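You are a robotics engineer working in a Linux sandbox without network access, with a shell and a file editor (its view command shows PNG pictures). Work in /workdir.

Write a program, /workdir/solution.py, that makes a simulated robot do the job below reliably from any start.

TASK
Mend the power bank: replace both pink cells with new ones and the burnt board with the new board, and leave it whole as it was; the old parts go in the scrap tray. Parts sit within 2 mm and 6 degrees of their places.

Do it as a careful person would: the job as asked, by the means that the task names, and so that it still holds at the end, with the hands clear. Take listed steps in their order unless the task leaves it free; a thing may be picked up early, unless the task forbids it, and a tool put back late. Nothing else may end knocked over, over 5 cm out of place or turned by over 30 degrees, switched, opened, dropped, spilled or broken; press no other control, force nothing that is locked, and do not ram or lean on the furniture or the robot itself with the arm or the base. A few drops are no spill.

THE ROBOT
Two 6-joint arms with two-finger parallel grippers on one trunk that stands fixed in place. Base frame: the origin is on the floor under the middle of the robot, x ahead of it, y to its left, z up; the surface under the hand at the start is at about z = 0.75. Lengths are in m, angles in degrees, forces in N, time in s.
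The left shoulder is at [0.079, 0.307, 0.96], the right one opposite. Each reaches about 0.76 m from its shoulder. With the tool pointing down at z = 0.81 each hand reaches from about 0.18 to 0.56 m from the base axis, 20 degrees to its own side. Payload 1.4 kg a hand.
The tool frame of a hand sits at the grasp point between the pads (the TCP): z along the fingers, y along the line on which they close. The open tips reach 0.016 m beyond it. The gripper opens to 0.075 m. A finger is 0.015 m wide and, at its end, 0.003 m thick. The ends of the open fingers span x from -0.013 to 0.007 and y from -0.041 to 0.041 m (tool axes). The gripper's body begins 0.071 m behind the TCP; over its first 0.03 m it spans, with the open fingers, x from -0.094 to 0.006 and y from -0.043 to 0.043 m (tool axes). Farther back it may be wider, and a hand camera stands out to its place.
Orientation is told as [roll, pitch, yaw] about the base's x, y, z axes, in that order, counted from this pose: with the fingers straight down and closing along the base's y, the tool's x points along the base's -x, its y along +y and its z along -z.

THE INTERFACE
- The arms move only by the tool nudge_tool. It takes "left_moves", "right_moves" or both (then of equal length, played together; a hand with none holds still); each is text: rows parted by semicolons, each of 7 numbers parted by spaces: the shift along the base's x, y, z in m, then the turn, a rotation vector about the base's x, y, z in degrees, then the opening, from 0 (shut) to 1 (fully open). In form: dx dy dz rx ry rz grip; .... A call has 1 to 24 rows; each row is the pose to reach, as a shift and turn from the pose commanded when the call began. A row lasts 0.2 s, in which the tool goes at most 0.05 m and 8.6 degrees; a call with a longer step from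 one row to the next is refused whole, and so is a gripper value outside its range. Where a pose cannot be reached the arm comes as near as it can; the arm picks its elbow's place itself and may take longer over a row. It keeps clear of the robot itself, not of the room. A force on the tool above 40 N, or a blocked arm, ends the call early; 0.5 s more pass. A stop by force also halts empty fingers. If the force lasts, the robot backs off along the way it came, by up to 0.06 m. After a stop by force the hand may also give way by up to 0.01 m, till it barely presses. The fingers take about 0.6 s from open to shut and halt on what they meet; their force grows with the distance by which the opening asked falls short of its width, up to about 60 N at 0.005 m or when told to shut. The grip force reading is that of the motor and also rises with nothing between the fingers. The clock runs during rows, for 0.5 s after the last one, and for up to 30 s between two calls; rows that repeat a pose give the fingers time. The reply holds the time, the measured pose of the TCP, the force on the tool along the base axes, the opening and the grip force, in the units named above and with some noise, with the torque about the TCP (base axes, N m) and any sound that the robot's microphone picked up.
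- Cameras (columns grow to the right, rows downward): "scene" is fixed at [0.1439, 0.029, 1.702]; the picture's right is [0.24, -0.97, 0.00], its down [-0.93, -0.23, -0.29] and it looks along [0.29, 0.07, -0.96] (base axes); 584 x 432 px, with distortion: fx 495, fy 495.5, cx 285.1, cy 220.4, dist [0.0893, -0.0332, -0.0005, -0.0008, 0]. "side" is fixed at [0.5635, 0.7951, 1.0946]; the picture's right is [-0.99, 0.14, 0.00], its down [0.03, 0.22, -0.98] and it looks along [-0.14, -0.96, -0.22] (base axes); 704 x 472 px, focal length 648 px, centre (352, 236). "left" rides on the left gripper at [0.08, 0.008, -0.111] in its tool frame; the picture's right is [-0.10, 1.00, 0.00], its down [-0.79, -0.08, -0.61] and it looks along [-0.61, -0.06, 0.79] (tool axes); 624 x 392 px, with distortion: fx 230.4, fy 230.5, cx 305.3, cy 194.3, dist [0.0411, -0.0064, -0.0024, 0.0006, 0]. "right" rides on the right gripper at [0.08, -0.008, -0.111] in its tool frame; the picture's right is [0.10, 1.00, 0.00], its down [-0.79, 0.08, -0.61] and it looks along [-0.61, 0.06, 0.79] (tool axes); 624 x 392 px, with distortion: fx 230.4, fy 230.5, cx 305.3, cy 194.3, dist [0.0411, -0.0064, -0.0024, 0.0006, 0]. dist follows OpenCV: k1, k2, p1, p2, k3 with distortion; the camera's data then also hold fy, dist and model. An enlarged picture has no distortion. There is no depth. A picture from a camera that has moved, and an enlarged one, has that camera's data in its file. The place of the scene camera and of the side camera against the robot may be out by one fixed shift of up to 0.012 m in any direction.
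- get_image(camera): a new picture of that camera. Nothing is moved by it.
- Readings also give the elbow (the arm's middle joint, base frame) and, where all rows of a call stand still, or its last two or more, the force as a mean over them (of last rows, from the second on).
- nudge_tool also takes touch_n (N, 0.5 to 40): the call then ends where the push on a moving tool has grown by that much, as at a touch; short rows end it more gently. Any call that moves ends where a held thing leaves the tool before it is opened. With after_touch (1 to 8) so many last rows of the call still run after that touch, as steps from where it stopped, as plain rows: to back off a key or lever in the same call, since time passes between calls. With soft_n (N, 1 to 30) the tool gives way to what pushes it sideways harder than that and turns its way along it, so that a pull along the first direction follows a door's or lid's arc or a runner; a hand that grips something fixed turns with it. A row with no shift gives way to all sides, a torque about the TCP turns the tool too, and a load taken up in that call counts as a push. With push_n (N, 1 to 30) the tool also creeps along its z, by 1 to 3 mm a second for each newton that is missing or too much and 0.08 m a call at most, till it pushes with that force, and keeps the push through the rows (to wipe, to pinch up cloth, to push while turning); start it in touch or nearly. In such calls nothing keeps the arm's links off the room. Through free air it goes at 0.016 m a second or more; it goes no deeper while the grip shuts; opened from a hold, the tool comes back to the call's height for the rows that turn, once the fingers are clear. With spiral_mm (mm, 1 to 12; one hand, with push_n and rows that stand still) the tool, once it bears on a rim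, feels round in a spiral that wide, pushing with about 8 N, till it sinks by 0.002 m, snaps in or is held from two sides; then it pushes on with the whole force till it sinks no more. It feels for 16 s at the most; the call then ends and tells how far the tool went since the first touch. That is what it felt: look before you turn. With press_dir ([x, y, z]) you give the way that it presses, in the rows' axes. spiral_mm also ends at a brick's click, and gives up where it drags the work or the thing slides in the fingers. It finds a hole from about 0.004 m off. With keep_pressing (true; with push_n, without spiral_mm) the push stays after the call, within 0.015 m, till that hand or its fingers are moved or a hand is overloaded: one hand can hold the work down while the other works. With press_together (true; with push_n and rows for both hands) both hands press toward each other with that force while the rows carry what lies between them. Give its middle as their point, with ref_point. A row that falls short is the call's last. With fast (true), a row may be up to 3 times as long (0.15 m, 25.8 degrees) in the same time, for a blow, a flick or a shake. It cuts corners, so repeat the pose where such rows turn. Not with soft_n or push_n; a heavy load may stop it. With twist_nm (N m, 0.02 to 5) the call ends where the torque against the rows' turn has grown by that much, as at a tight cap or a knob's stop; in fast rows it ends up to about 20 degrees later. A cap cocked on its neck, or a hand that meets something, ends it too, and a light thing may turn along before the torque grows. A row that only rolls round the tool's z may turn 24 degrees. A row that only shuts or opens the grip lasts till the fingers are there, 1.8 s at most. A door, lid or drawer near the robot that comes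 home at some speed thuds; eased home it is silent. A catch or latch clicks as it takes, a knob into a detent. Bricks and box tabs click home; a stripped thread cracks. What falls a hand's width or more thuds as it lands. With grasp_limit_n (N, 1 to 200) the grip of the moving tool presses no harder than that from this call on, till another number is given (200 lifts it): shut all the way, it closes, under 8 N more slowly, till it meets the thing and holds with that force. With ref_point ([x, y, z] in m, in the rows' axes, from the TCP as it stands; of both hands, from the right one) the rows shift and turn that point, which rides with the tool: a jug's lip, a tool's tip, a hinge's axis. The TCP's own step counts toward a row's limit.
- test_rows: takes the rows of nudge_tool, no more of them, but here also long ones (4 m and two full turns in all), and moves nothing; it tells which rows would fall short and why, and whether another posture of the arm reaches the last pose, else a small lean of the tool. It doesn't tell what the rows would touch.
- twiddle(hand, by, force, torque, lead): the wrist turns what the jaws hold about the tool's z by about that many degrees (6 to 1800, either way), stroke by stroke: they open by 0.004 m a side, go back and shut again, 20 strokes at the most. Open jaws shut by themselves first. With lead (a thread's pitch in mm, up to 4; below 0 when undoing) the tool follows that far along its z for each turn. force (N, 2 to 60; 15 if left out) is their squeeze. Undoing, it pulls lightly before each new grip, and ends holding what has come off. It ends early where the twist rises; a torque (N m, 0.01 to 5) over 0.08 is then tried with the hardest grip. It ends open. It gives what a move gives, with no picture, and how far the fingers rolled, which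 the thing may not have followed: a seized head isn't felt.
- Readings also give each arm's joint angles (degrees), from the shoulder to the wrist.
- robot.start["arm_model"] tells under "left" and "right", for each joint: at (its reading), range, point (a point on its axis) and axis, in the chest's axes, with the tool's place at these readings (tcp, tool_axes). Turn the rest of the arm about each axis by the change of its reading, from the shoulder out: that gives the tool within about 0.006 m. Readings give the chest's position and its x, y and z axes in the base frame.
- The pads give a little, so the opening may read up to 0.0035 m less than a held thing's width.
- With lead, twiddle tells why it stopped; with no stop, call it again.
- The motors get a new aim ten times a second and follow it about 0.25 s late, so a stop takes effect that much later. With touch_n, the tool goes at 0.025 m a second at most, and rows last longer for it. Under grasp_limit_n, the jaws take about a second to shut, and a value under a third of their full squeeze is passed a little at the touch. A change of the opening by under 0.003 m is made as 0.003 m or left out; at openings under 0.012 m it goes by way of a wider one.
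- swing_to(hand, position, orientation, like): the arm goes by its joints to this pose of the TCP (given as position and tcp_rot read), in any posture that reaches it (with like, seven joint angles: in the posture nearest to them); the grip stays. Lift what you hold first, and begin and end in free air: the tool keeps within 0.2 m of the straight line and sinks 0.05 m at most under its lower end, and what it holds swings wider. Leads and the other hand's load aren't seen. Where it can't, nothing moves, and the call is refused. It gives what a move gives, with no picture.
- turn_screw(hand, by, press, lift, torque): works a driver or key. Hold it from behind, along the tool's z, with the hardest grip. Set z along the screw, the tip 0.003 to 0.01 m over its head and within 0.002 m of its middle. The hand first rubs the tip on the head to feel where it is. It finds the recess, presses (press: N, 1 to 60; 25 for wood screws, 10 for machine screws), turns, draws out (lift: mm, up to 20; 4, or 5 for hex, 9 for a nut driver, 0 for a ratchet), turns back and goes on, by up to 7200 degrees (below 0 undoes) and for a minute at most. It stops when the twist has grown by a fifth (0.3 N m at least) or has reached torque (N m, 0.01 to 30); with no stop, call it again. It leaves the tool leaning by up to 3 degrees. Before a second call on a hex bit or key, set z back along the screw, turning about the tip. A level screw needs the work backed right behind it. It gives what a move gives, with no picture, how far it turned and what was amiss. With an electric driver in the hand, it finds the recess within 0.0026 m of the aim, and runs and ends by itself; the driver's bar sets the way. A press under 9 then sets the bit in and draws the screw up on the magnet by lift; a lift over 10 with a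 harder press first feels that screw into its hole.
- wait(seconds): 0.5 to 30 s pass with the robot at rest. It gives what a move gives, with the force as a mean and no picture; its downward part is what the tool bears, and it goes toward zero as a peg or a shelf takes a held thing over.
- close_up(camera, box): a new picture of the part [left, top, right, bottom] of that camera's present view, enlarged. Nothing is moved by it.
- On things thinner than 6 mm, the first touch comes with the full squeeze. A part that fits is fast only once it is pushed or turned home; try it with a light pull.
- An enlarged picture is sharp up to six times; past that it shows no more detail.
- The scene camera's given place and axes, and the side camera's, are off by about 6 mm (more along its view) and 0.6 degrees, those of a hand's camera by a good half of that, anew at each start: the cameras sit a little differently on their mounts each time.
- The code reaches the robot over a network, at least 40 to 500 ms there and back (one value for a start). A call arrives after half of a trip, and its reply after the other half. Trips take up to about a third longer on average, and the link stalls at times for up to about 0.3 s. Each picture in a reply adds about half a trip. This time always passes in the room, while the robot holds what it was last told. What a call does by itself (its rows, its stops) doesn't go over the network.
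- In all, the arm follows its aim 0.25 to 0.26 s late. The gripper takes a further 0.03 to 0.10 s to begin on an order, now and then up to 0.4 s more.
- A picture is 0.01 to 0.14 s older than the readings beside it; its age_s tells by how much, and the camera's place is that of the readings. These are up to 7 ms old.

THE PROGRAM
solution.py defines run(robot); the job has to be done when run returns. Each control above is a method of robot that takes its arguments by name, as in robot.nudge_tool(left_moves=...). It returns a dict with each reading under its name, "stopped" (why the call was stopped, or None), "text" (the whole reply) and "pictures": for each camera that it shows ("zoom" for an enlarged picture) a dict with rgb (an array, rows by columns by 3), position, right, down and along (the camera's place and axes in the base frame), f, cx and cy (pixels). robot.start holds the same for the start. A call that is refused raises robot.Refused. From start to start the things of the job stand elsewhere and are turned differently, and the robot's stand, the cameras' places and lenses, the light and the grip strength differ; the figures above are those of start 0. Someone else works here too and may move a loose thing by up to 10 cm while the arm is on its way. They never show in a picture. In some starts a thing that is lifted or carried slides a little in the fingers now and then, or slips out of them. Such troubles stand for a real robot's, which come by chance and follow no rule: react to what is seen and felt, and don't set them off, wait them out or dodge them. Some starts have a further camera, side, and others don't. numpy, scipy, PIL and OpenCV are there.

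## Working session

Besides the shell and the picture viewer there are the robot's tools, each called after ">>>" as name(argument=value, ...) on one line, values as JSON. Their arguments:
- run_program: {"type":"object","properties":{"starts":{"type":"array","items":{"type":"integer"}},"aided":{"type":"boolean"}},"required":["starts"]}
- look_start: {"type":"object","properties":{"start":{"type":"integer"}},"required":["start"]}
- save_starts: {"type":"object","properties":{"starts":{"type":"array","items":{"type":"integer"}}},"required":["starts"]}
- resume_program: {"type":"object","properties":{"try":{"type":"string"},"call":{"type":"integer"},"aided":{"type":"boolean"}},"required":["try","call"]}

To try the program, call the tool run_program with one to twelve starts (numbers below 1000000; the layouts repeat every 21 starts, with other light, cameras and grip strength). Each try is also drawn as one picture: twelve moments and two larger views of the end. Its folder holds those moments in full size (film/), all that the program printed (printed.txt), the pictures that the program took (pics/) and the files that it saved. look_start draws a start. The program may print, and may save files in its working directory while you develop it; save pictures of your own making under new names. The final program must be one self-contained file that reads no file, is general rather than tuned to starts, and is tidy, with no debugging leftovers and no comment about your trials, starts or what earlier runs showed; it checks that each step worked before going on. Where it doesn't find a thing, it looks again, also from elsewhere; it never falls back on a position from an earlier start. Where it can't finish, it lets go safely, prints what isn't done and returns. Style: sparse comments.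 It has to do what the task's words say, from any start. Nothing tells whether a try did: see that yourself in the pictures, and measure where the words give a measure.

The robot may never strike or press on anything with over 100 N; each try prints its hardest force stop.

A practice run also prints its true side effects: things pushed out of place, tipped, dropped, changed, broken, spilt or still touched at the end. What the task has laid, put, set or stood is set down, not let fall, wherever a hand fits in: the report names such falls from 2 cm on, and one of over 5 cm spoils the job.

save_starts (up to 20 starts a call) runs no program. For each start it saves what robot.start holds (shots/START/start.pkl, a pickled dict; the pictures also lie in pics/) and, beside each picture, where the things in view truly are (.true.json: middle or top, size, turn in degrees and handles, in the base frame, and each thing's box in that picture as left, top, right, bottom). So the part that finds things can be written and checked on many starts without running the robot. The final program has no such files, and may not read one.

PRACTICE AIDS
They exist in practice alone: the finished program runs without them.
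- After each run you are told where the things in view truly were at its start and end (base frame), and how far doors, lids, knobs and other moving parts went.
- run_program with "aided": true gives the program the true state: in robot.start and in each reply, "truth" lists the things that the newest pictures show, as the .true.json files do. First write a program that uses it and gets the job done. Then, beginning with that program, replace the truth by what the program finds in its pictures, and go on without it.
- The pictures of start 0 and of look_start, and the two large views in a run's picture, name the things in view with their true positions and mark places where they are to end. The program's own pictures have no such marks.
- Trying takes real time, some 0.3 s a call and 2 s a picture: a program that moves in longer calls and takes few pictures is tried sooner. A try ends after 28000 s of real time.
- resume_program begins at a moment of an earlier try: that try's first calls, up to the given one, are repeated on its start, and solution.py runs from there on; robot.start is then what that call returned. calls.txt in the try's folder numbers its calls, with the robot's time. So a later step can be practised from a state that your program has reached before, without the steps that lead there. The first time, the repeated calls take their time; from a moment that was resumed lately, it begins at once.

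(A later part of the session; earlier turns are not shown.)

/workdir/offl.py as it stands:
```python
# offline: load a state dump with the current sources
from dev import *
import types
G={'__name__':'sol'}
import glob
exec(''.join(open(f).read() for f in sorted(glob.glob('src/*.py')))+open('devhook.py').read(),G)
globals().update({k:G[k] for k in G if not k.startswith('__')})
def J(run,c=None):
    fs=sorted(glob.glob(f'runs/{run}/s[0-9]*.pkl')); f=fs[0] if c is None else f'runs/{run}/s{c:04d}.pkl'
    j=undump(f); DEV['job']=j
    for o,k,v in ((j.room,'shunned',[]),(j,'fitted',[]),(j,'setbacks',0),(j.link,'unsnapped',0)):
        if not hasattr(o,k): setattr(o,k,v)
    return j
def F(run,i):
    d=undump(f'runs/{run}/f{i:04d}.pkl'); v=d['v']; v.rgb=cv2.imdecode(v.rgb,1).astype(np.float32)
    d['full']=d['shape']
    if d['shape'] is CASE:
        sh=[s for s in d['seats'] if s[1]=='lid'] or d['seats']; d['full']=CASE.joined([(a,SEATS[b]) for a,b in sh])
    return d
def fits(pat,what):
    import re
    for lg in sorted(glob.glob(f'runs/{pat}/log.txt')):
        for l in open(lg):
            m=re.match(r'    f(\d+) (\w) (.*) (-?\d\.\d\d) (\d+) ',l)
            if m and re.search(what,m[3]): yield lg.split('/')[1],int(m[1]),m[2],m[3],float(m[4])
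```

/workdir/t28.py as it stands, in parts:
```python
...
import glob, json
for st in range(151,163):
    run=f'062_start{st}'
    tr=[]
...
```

>>> run_program(starts=[155,151,159,153,158,161], aided=true)

```text
start 155: the program ran to its end; ended at 1077 s after 721 calls; force stops 0; side effects: none; picture: runs/065_start155/film.png
truly, at the start (base frame, m): power bank case middle [0.383, -0.085, 0.763], turned -144.0 degrees; new board middle [0.375, 0.048, 0.766], turned -90.0 degrees; new green cell middle [0.482, 0.102, 0.759], turned -25.0 degrees; new green cell middle [0.402, 0.265, 0.759], turned 160.0 degrees; white power bank lid middle [0.395, -0.076, 0.768], turned -144.0 degrees; burnt board middle [0.425, -0.055, 0.763], turned -144.0 degrees; scrap tray top [0.535, -0.17, 0.754], turned -172.0 degrees; white spares tray middle [0.363, 0.088, 0.756], turned -90.0 degrees; red scrap tray middle [0.535, -0.17, 0.765], turned -172.0 degrees; large water bottle middle [0.638, -0.371, 0.907], turned -50.0 degrees; blue bottle cap middle [0.638, -0.371, 1.061], turned -50.0 degrees; warmer switch middle [0.587, 0.064, 0.783], slid to -0.0 (shut 0.0, open 0.016)
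truly, at the end (base frame, m): power bank case middle [0.4, -0.088, 0.763], turned -145.0 degrees; new board middle [0.442, -0.059, 0.763], turned -146.0 degrees; new green cell middle [0.41, -0.101, 0.763], turned -146.0 degrees; new green cell middle [0.391, -0.074, 0.763], turned -146.0 degrees; white power bank lid middle [0.412, -0.08, 0.768], turned -146.0 degrees; pink cell middle [0.55, -0.172, 0.763], turned 7.0 degrees; pink cell middle [0.536, -0.13, 0.763], turned 8.0 degrees; burnt board middle [0.542, -0.209, 0.758], turned -82.0 degrees; scrap tray top [0.536, -0.17, 0.754], turned -172.0 degrees; blue bottle cap middle [0.638, -0.371, 1.061], turned -50.0 degrees; antistatic brush middle [0.518, 0.499, 0.804], turned -86.0 degrees; large water bottle middle [0.638, -0.371, 0.907], turned -50.0 degrees; clear beaker middle [0.595, 0.405, 0.853], turned -90.0 degrees
truly, parts that move: warmer switch slides from 0 (shut) to 16 (open) mm: -0 at the start, -0 to -0 on the way, -0 at the end
The power bank is mended.
troubles 0 calls 721 pics 189 real 790 cpu 112

start 151: the program ran to its end; ended at 1019 s after 605 calls; force stops 0; side effects: none; picture: runs/065_start151/film.png
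truly, at the start (base frame, m): power bank case middle [0.473, -0.01, 0.763], turned -79.0 degrees; new board middle [0.477, 0.147, 0.766], turned -85.0 degrees; new green cell middle [0.387, 0.316, 0.759], turned 132.0 degrees; new green cell middle [0.4, 0.153, 0.763], turned 162.0 degrees; white power bank lid middle [0.47, 0.004, 0.768], turned -79.0 degrees; burnt board middle [0.464, 0.04, 0.763], turned -79.0 degrees; scrap tray top [0.612, -0.086, 0.754], turned -46.0 degrees; white spares tray middle [0.462, 0.185, 0.756], turned -85.0 degrees; warmer switch middle [0.637, 0.114, 0.783], slid to -0.0 (shut 0.0, open 0.016); red scrap tray middle [0.612, -0.086, 0.765], turned -46.0 degrees; blue opening pick middle [0.638, 0.335, 0.75], turned -81.0 degrees
truly, at the end (base frame, m): power bank case middle [0.454, -0.02, 0.763], turned -81.0 degrees; new board middle [0.447, 0.031, 0.763], turned -82.0 degrees; new green cell middle [0.438, -0.022, 0.763], turned -81.0 degrees; new green cell middle [0.47, -0.017, 0.763], turned -81.0 degrees; white power bank lid middle [0.452, -0.006, 0.768], turned -81.0 degrees; pink cell middle [0.602, -0.106, 0.763], turned -16.0 degrees; pink cell middle [0.642, -0.062, 0.763], turned -30.0 degrees; burnt board middle [0.627, -0.077, 0.758], turned -121.0 degrees; scrap tray top [0.615, -0.087, 0.754], turned -46.0 degrees; blue bottle cap middle [0.688, -0.321, 1.061], turned -50.0 degrees; white spares tray middle [0.462, 0.185, 0.756], turned -85.0 degrees
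truly, parts that move: warmer switch slides from 0 (shut) to 16 (open) mm: -0 at the start, -0 to -0 on the way, -0 at the end
The power bank is mended.
troubles 0 calls 605 pics 166 real 708 cpu 79

start 159: the program ran to its end; ended at 887 s after 580 calls; force stops 0; side effects: none; picture: runs/065_start159/film.png
truly, at the start (base frame, m): power bank case middle [0.364, -0.078, 0.763], turned -129.0 degrees; new board middle [0.407, 0.101, 0.766], turned -85.0 degrees; new green cell middle [0.494, 0.02, 0.759], turned -173.0 degrees; new green cell middle [0.484, 0.197, 0.759], turned -49.0 degrees; white power bank lid middle [0.372, -0.067, 0.768], turned -129.0 degrees; burnt board middle [0.396, -0.038, 0.763], turned -129.0 degrees; scrap tray top [0.526, -0.109, 0.754], turned 128.0 degrees; white spares tray middle [0.391, 0.14, 0.756], turned -85.0 degrees; red scrap tray middle [0.526, -0.109, 0.765], turned 128.0 degrees; large water bottle middle [0.638, -0.371, 0.907], turned -50.0 degrees; blue bottle cap middle [0.638, -0.371, 1.061], turned -50.0 degrees; warmer switch middle [0.587, 0.064, 0.783], slid to -0.0 (shut 0.0, open 0.016); white glue spreader middle [0.75, -0.111, 0.753], turned -82.0 degrees; screen warmer middle [0.67, 0.13, 0.785], turned -90.0 degrees; blue opening pick middle [0.589, 0.285, 0.75], turned -81.0 degrees
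truly, at the end (base frame, m): power bank case middle [0.366, -0.076, 0.763], turned -132.0 degrees; new board middle [0.4, -0.038, 0.763], turned -133.0 degrees; new green cell middle [0.353, -0.065, 0.763], turned -132.0 degrees; new green cell middle [0.378, -0.087, 0.763], turned -132.0 degrees; white power bank lid middle [0.375, -0.066, 0.768], turned -132.0 degrees; pink cell middle [0.51, -0.134, 0.763], turned -51.0 degrees; pink cell middle [0.562, -0.091, 0.763], turned -51.0 degrees; burnt board middle [0.535, -0.103, 0.758], turned 38.0 degrees; scrap tray top [0.527, -0.11, 0.754], turned 128.0 degrees; blue bottle cap middle [0.638, -0.371, 1.061], turned -50.0 degrees; antistatic brush middle [0.518, 0.499, 0.804], turned -86.0 degrees; white spares tray middle [0.391, 0.14, 0.756], turned -85.0 degrees; clear beaker middle [0.595, 0.405, 0.853], turned -90.0 degrees; large water bottle middle [0.638, -0.371, 0.907], turned -50.0 degrees
truly, parts that move: warmer switch slides from 0 (shut) to 16 (open) mm: -0 at the start, -0 to -0 on the way, -0 at the end
The power bank is mended.
troubles 0 calls 580 pics 157 real 623 cpu 78

start 153: the program ran to its end; ended at 889 s after 655 calls; force stops 0; side effects: none; picture: runs/065_start153/film.png
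truly, at the start (base frame, m): power bank case middle [0.523, -0.149, 0.763], turned -100.0 degrees; new board middle [0.62, 0.11, 0.766], turned -144.0 degrees; new green cell middle [0.469, 0.116, 0.759], turned -133.0 degrees; new green cell middle [0.618, -0.069, 0.759], turned -55.0 degrees; white power bank lid middle [0.525, -0.135, 0.768], turned -100.0 degrees; burnt board middle [0.532, -0.098, 0.763], turned -100.0 degrees; scrap tray top [0.426, -0.041, 0.754], turned 126.0 degrees; blue bottle cap middle [0.436, -0.325, 1.061], turned -95.0 degrees; large water bottle middle [0.436, -0.325, 0.907], turned -95.0 degrees; red scrap tray middle [0.426, -0.041, 0.765], turned 126.0 degrees; clear swing hood middle [0.544, -0.505, 0.943], turned to -0.0 degrees (shut 0.0, open 72.0); blue swing-hood box middle [0.552, -0.512, 0.912], turned -135.0 degrees; tall black gift box lid middle [0.634, -0.472, 0.946], turned -135.0 degrees; steel wristwatch middle [0.42, -0.615, 0.899], turned -107.0 degrees; tall black gift box middle [0.634, -0.472, 0.92], turned -135.0 degrees; watch bracelet end middle [0.451, -0.624, 0.897], turned to -0.0 degrees (shut 0.0, open 100.0)
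truly, at the end (base frame, m): power bank case middle [0.531, -0.145, 0.763], turned -99.0 degrees; new board middle [0.539, -0.095, 0.763], turned -99.0 degrees; new green cell middle [0.547, -0.148, 0.763], turned -99.0 degrees; new green cell middle [0.515, -0.143, 0.763], turned -99.0 degrees; white power bank lid middle [0.534, -0.132, 0.768], turned -99.0 degrees; pink cell middle [0.429, -0.052, 0.763], turned -56.0 degrees; pink cell middle [0.462, -0.023, 0.763], turned -55.0 degrees; burnt board middle [0.399, -0.056, 0.758], turned 35.0 degrees; scrap tray top [0.424, -0.039, 0.754], turned 124.0 degrees; blue bottle cap middle [0.436, -0.325, 1.061], turned -95.0 degrees; large water bottle middle [0.436, -0.325, 0.907], turned -95.0 degrees; clear swing hood middle [0.544, -0.505, 0.943], turned to -0.0 degrees (shut 0.0, open 72.0); steel wristwatch middle [0.42, -0.615, 0.899], turned -107.0 degrees; white lotion bottle cap middle [0.553, -0.609, 1.048], turned -108.0 degrees; blue swing-hood box middle [0.552, -0.512, 0.912], turned -135.0 degrees; watch bracelet end middle [0.451, -0.624, 0.897], turned to -0.0 degrees (shut 0.0, open 100.0)
truly, parts that move: clear swing hood turns from 0 (shut) to 72 (open) degrees: -0 at the start, -0 to -0 on the way, -0 at the end; watch bracelet end turns from 0 (shut) to 100 (open) degrees: -0 at the start, -0 to -0 on the way, -0 at the end; warmer switch slides from 0 (shut) to 16 (open) mm: -0 at the start, -0 to -0 on the way, -0 at the end
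The power bank is mended.
troubles 0 calls 655 pics 173 real 689 cpu 98

start 158: the program ran to its end; ended at 798 s after 546 calls; force stops 0; side effects: none; picture: runs/065_start158/film.png
truly, at the start (base frame, m): power bank case middle [0.329, -0.01, 0.763], turned -128.0 degrees; new board middle [0.38, 0.169, 0.766], turned -79.0 degrees; new green cell middle [0.416, 0.331, 0.759], turned 14.0 degrees; new green cell middle [0.498, 0.155, 0.759], turned 67.0 degrees; white power bank lid middle [0.338, 0.001, 0.768], turned -128.0 degrees; burnt board middle [0.361, 0.03, 0.763], turned -128.0 degrees; scrap tray top [0.507, -0.031, 0.754], turned -107.0 degrees; white spares tray middle [0.36, 0.206, 0.756], turned -79.0 degrees; red scrap tray middle [0.507, -0.031, 0.765], turned -107.0 degrees; warmer switch middle [0.537, 0.164, 0.783], slid to -0.0 (shut 0.0, open 0.016); large water bottle middle [0.588, -0.271, 0.907], turned -50.0 degrees; screen warmer middle [0.62, 0.23, 0.785], turned -90.0 degrees; blue bottle cap middle [0.588, -0.271, 1.061], turned -50.0 degrees; blue opening pick middle [0.538, 0.385, 0.75], turned -81.0 degrees; blue opening pick middle [0.579, 0.386, 0.75], turned -100.0 degrees
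truly, at the end (base frame, m): power bank case middle [0.328, -0.01, 0.763], turned -129.0 degrees; new board middle [0.36, 0.03, 0.763], turned -129.0 degrees; new green cell middle [0.315, 0.001, 0.763], turned -129.0 degrees; new green cell middle [0.341, -0.02, 0.763], turned -129.0 degrees; white power bank lid middle [0.337, 0.001, 0.768], turned -129.0 degrees; pink cell middle [0.509, -0.017, 0.763], turned -16.0 degrees; pink cell middle [0.491, -0.044, 0.763], turned -17.0 degrees; burnt board middle [0.549, -0.048, 0.758], turned -32.0 degrees; scrap tray top [0.51, -0.033, 0.754], turned -107.0 degrees; blue bottle cap middle [0.588, -0.271, 1.061], turned -50.0 degrees; large water bottle middle [0.588, -0.271, 0.907], turned -50.0 degrees; white spares tray middle [0.36, 0.206, 0.756], turned -79.0 degrees; clear beaker middle [0.545, 0.505, 0.853], turned -90.0 degrees
truly, parts that move: warmer switch slides from 0 (shut) to 16 (open) mm: -0 at the start, -0 to -0 on the way, -0 at the end
The power bank is mended.
troubles 0 calls 546 pics 146 real 575 cpu 74

start 161: the program ran to its end; ended at 1102 s after 663 calls; force stops 0; side effects: none; picture: runs/065_start161/film.png
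truly, at the start (base frame, m): power bank case middle [0.486, -0.126, 0.763], turned -108.0 degrees; new board middle [0.356, 0.023, 0.766], turned -88.0 degrees; new green cell middle [0.253, -0.158, 0.759], turned -65.0 degrees; new green cell middle [0.32, -0.055, 0.759], turned 174.0 degrees; white power bank lid middle [0.49, -0.112, 0.768], turned -108.0 degrees; scrap tray top [0.305, -0.265, 0.754], turned -90.0 degrees; red scrap tray middle [0.305, -0.265, 0.765], turned -90.0 degrees; white spares tray middle [0.343, 0.062, 0.756], turned -88.0 degrees; warmer switch middle [0.487, 0.014, 0.783], slid to -0.0 (shut 0.0, open 0.016); large water bottle middle [0.538, -0.421, 0.907], turned -50.0 degrees; blue bottle cap middle [0.538, -0.421, 1.061], turned -50.0 degrees; screen warmer middle [0.57, 0.08, 0.785], turned -90.0 degrees; blue opening pick middle [0.489, 0.235, 0.75], turned -81.0 degrees; white glue spreader middle [0.65, -0.161, 0.753], turned -82.0 degrees; clear beaker middle [0.495, 0.355, 0.853], turned -90.0 degrees
truly, at the end (base frame, m): power bank case middle [0.476, -0.134, 0.763], turned -108.0 degrees; new board middle [0.491, -0.085, 0.763], turned -108.0 degrees; new green cell middle [0.46, -0.129, 0.763], turned -107.0 degrees; new green cell middle [0.491, -0.139, 0.763], turned -108.0 degrees; white power bank lid middle [0.48, -0.121, 0.768], turned -107.0 degrees; pink cell middle [0.277, -0.275, 0.763], turned -90.0 degrees; pink cell middle [0.311, -0.276, 0.763], turned -90.0 degrees; burnt board middle [0.341, -0.265, 0.758], turned 180.0 degrees; scrap tray top [0.306, -0.267, 0.754], turned -90.0 degrees; blue bottle cap middle [0.538, -0.421, 1.061], turned -50.0 degrees; clear beaker middle [0.495, 0.355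, 0.853], turned -90.0 degrees; antistatic brush middle [0.418, 0.449, 0.804], turned -86.0 degrees; large water bottle middle [0.538, -0.421, 0.907], turned -50.0 degrees; red scrap tray middle [0.306, -0.267, 0.765], turned -90.0 degrees; water-damaged green board middle [0.505, 0.495, 0.802], turned -86.0 degrees; kitchen scale tare button middle [0.444, 0.595, 0.819], slid to -0.0 (shut 0.0, open 0.002)
truly, parts that move: warmer switch slides from 0 (shut) to 16 (open) mm: -0 at the start, -0 to -0 on the way, -0 at the end; kitchen scale tare button slides from 0 (shut) to 2 (open) mm: -0 at the start, -0 to -0 on the way, -0 at the end
The power bank is mended.
troubles 0 calls 663 pics 177 real 776 cpu 87
```

```bash
cd /workdir; for s in 151 153 155 158 159 161; do for r in 062 065; do echo "$r $s surprises $(grep -c surprise runs/${r}_start$s/log.txt) : $(grep surprise runs/${r}_start$s/log.txt | awk '{for(i=2;i<=NF;i++) if($i ~ /^\[/){printf "%s%s ", substr($2,1,5), $i; break}}' | cut -c1-150)"; done; done; grep -h "^AT power bank\|^AT scrap" runs/065*/log.txt; grep -h "TRUE" runs/065*/log.txt | sort | uniq -c | sort -rn | head -20
```

```text
062 151 surprises 2 : power[5.2 scrap[8.3 
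065 151 surprises 3 : new[8.6 power[5.1 power[9.1 
062 153 surprises 1 : power[6.9 
065 153 surprises 0 : 
062 155 surprises 19 : power[20.4 power[22.5 lid[5.4 power[25.6 power[26.9 power[24.3 power[25.1 pink[23.6 power[21. power[22.7 scrap[19.6 pink[21.4 scrap[21.3 power[5.7 pow
065 155 surprises 0 : 
062 158 surprises 5 : cell[2. ('lef[0.6 cell[32.8 cell[2. ('lef[0.6 
065 158 surprises 0 : 
062 159 surprises 1 : lid[7.2 
065 159 surprises 1 : power[2.9 
062 161 surprises 7 : scrap[12. burnt[5.3 scrap[9.1 power[6.1 lid[5.5 lid[4.3 lid[4. 
065 161 surprises 0 : 
AT power bank  [458. -20. 750.] -81 err [ 3.5 -0.5] 0
AT scrap tray  [626. -85. 750.] 134
AT power bank  [ 530. -145. 750.] -99 err [-1.1 0.2] 0
AT scrap tray  [429. -36. 749.] 125
AT power bank  [411. -84. 750.] -146 err [10.6 4.1] -1
AT scrap tray  [ 546. -171. 750.] -173
AT power bank  [330. -10. 750.] -130 err [ 2.5 -0.3] -1
AT scrap tray  [517. -35. 750.] -107
AT power bank  [363. -79. 750.] -132 err [-3.1 -2.6] 0
AT scrap tray  [ 532. -111. 749.] -52
AT power bank  [ 479. -134. 750.] -108 err [2.5 0.1] 0
AT scrap tray  [ 309. -268. 750.] 89 err [ 2.5 -0.8] 179
      5    TRUE [0. 0. 0.] yaw 0 tilt 0
      2    TRUE [0. 0. 0.] yaw 1 tilt 0
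      2    TRUE [-1.  0.  0.] yaw 0 tilt 0
      2    TRUE [-0.  0.  1.] yaw 0 tilt 0
      1    TRUE [1. 0. 0.] yaw 0 tilt 2
      1    TRUE [0. 1. 1.] yaw -1 tilt 0
      1    TRUE [0. 0. 0.] yaw 0 tilt 15
      1    TRUE [0. 0. 0.] yaw -1 tilt 0
      1    TRUE [-1. -1.  0.] yaw 0 tilt 1
      1    TRUE [-1. -0.  1.] yaw 0 tilt 20
      1    TRUE [-1. -0.  0.] yaw -1 tilt 0
      1    TRUE [-1.  0.  0.] yaw 0 tilt 2
      1    TRUE [-1.  0.  0.] yaw -1 tilt 0
      1    TRUE [-0. -1.  0.] yaw 0 tilt 0
      1    TRUE [-0. -0.  1.] yaw 0 tilt 0
      1    TRUE [-0. -0.  0.] yaw 0 tilt 0
      1    TRUE [-0.  0.  0.] yaw 0 tilt 1
      1    TRUE [-0.  0.  0.] yaw 0 tilt 0
      1    TRUE [-0.  0.  0.] yaw -1 tilt 0
      1    TRUE [ 0. -1.  0.] yaw 1 tilt 12
```

```bash
cd /workdir; sed -i "s/062_start/065_start/; s/for st in range(151,163)/for st in (151,153,155,158,159,161)/" t28.py; python3 t28.py
```

```text
151 r left  err [ 7.2 -4. ] corr [ -5.3 -23.1] -11 zero [-0.5  0.1  0.8  4.4  0.  -1.4] mount [-6.  -1.8  9. ]
151 l right err [-3.2  2.4] corr [-2.2 -1.2] -5 zero [ 0.1 -0.2  1.1  2.3  1.1 -2.5] mount [ 3.3 -2.7 -3.4]
151 l board err [0.8 1. ] corr [2.2 6. ] -7 zero [-0.1  0.   0.8  2.3  1.  -2.7] mount [ 3.3 -2.7 -3.3]
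153 r case  err [-6.8  3.3] corr [0.4 1.7] 0 zero [ 0.1  0.2 -0.3 -1.6  0.3  1. ] mount [ 2.  -2.8 -0.9]
153 l left  err [-3.5 -0.4] corr [-1.1  1.9] -4 zero [ 0.9 -0.2  1.5  0.4  2.5 -1. ] mount [ 1.8  1.9 -1.7]
153 r right err [-2.2  2.7] corr [0.9 2.8] 2 zero [ 0.1 -0.   0.  -1.2  0.5  2. ] mount [ 2.  -2.8 -1. ]
153 l board err [0.2 1.2] corr [0.4 0. ] -3 zero [ 1.  -0.2  1.5  0.5  3.1 -0.4] mount [ 1.8  1.9 -1.8]
155 l case  err [ 5.3 10.1] corr [11.8  0.1] -4 zero [-1.1  0.9  0.4 -4.2  1.8  0.3] mount [-7.9 -1.2 10. ]
155 l left  err [2.9 8.8] corr [4.2 0.2] 0 zero [-0.7  1.2  0.3 -5.4  1.4  1.7] mount [-7.9 -1.2  9.9]
155 l right err [2.2 5.2] corr [1.8 3. ] -4 zero [-0.6  1.2  0.3 -5.4  1.4  1.9] mount [-7.9 -1.2  9.9]
155 l board err [4.3 7.5] corr [ 5.3 -1.9] 0 zero [-0.6  1.2  0.4 -5.4  1.5  1.9] mount [-7.8 -1.2  9.9]
158 l left  err [-0.6  1.5] corr [4.4 1. ] -3 zero [-0.6 -0.1  0.8 -3.1 -0.2  2.2] mount [-6.7 -1.9  0.6]
158 l right err [-2.1  1.1] corr [1.8 1.3] -2 zero [-0.5 -0.3  0.9 -3.  -0.3  2.3] mount [-6.7 -1.9  0.8]
158 l board err [-1.2  1.3] corr [ 0.2 -0.6] -3 zero [-0.5 -0.6  1.1 -3.  -0.4  2.3] mount [-6.8 -1.9  0.9]
159 l left  err [-1.4 -0.6] corr [-0.7  3.4] -10 zero [ 0.1  0.6  0.6  2.8 -0.9 -4.7] mount [-2.2  1.1  1.2]
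159 l right err [ 1.3 -1.7] corr [-0.7  5.9] -11 zero [ 0.1  0.5  0.7  2.7 -1.  -4.5] mount [-2.2  1.1  1.3]
159 l board err [-1.3 -1.6] corr [-2.3  6.6] -10 zero [-0.1  0.5  0.7  2.6 -1.2 -4.7] mount [-2.3  1.1  1.5]
161 r case  err [-4.2  1.1] corr [-4.8 -3.6] -1 zero [-0.8  0.8  0.  -0.3 -2.2  3.7] mount [ 1.4 -1.  -4.3]
161 r left  err [ 0.1 -0.6] corr [-2.1 -2.3] 0 zero [-0.7  0.5  0.2 -0.1 -1.9  3.9] mount [ 1.4 -1.  -4.2]
161 l right err [-0.9  1.8] corr [-7.7  3.2] -6 zero [-0.7  1.3 -0.   0.3 -1.4  3.9] mount [-1.1 -0.3  1.4]
161 l board err [-1.1  1.5] corr [-7.5  4.3] -6 zero [-0.7  0.9  0.3  0.2 -1.4  4.1] mount [-1.1 -0.3  1.5]
```

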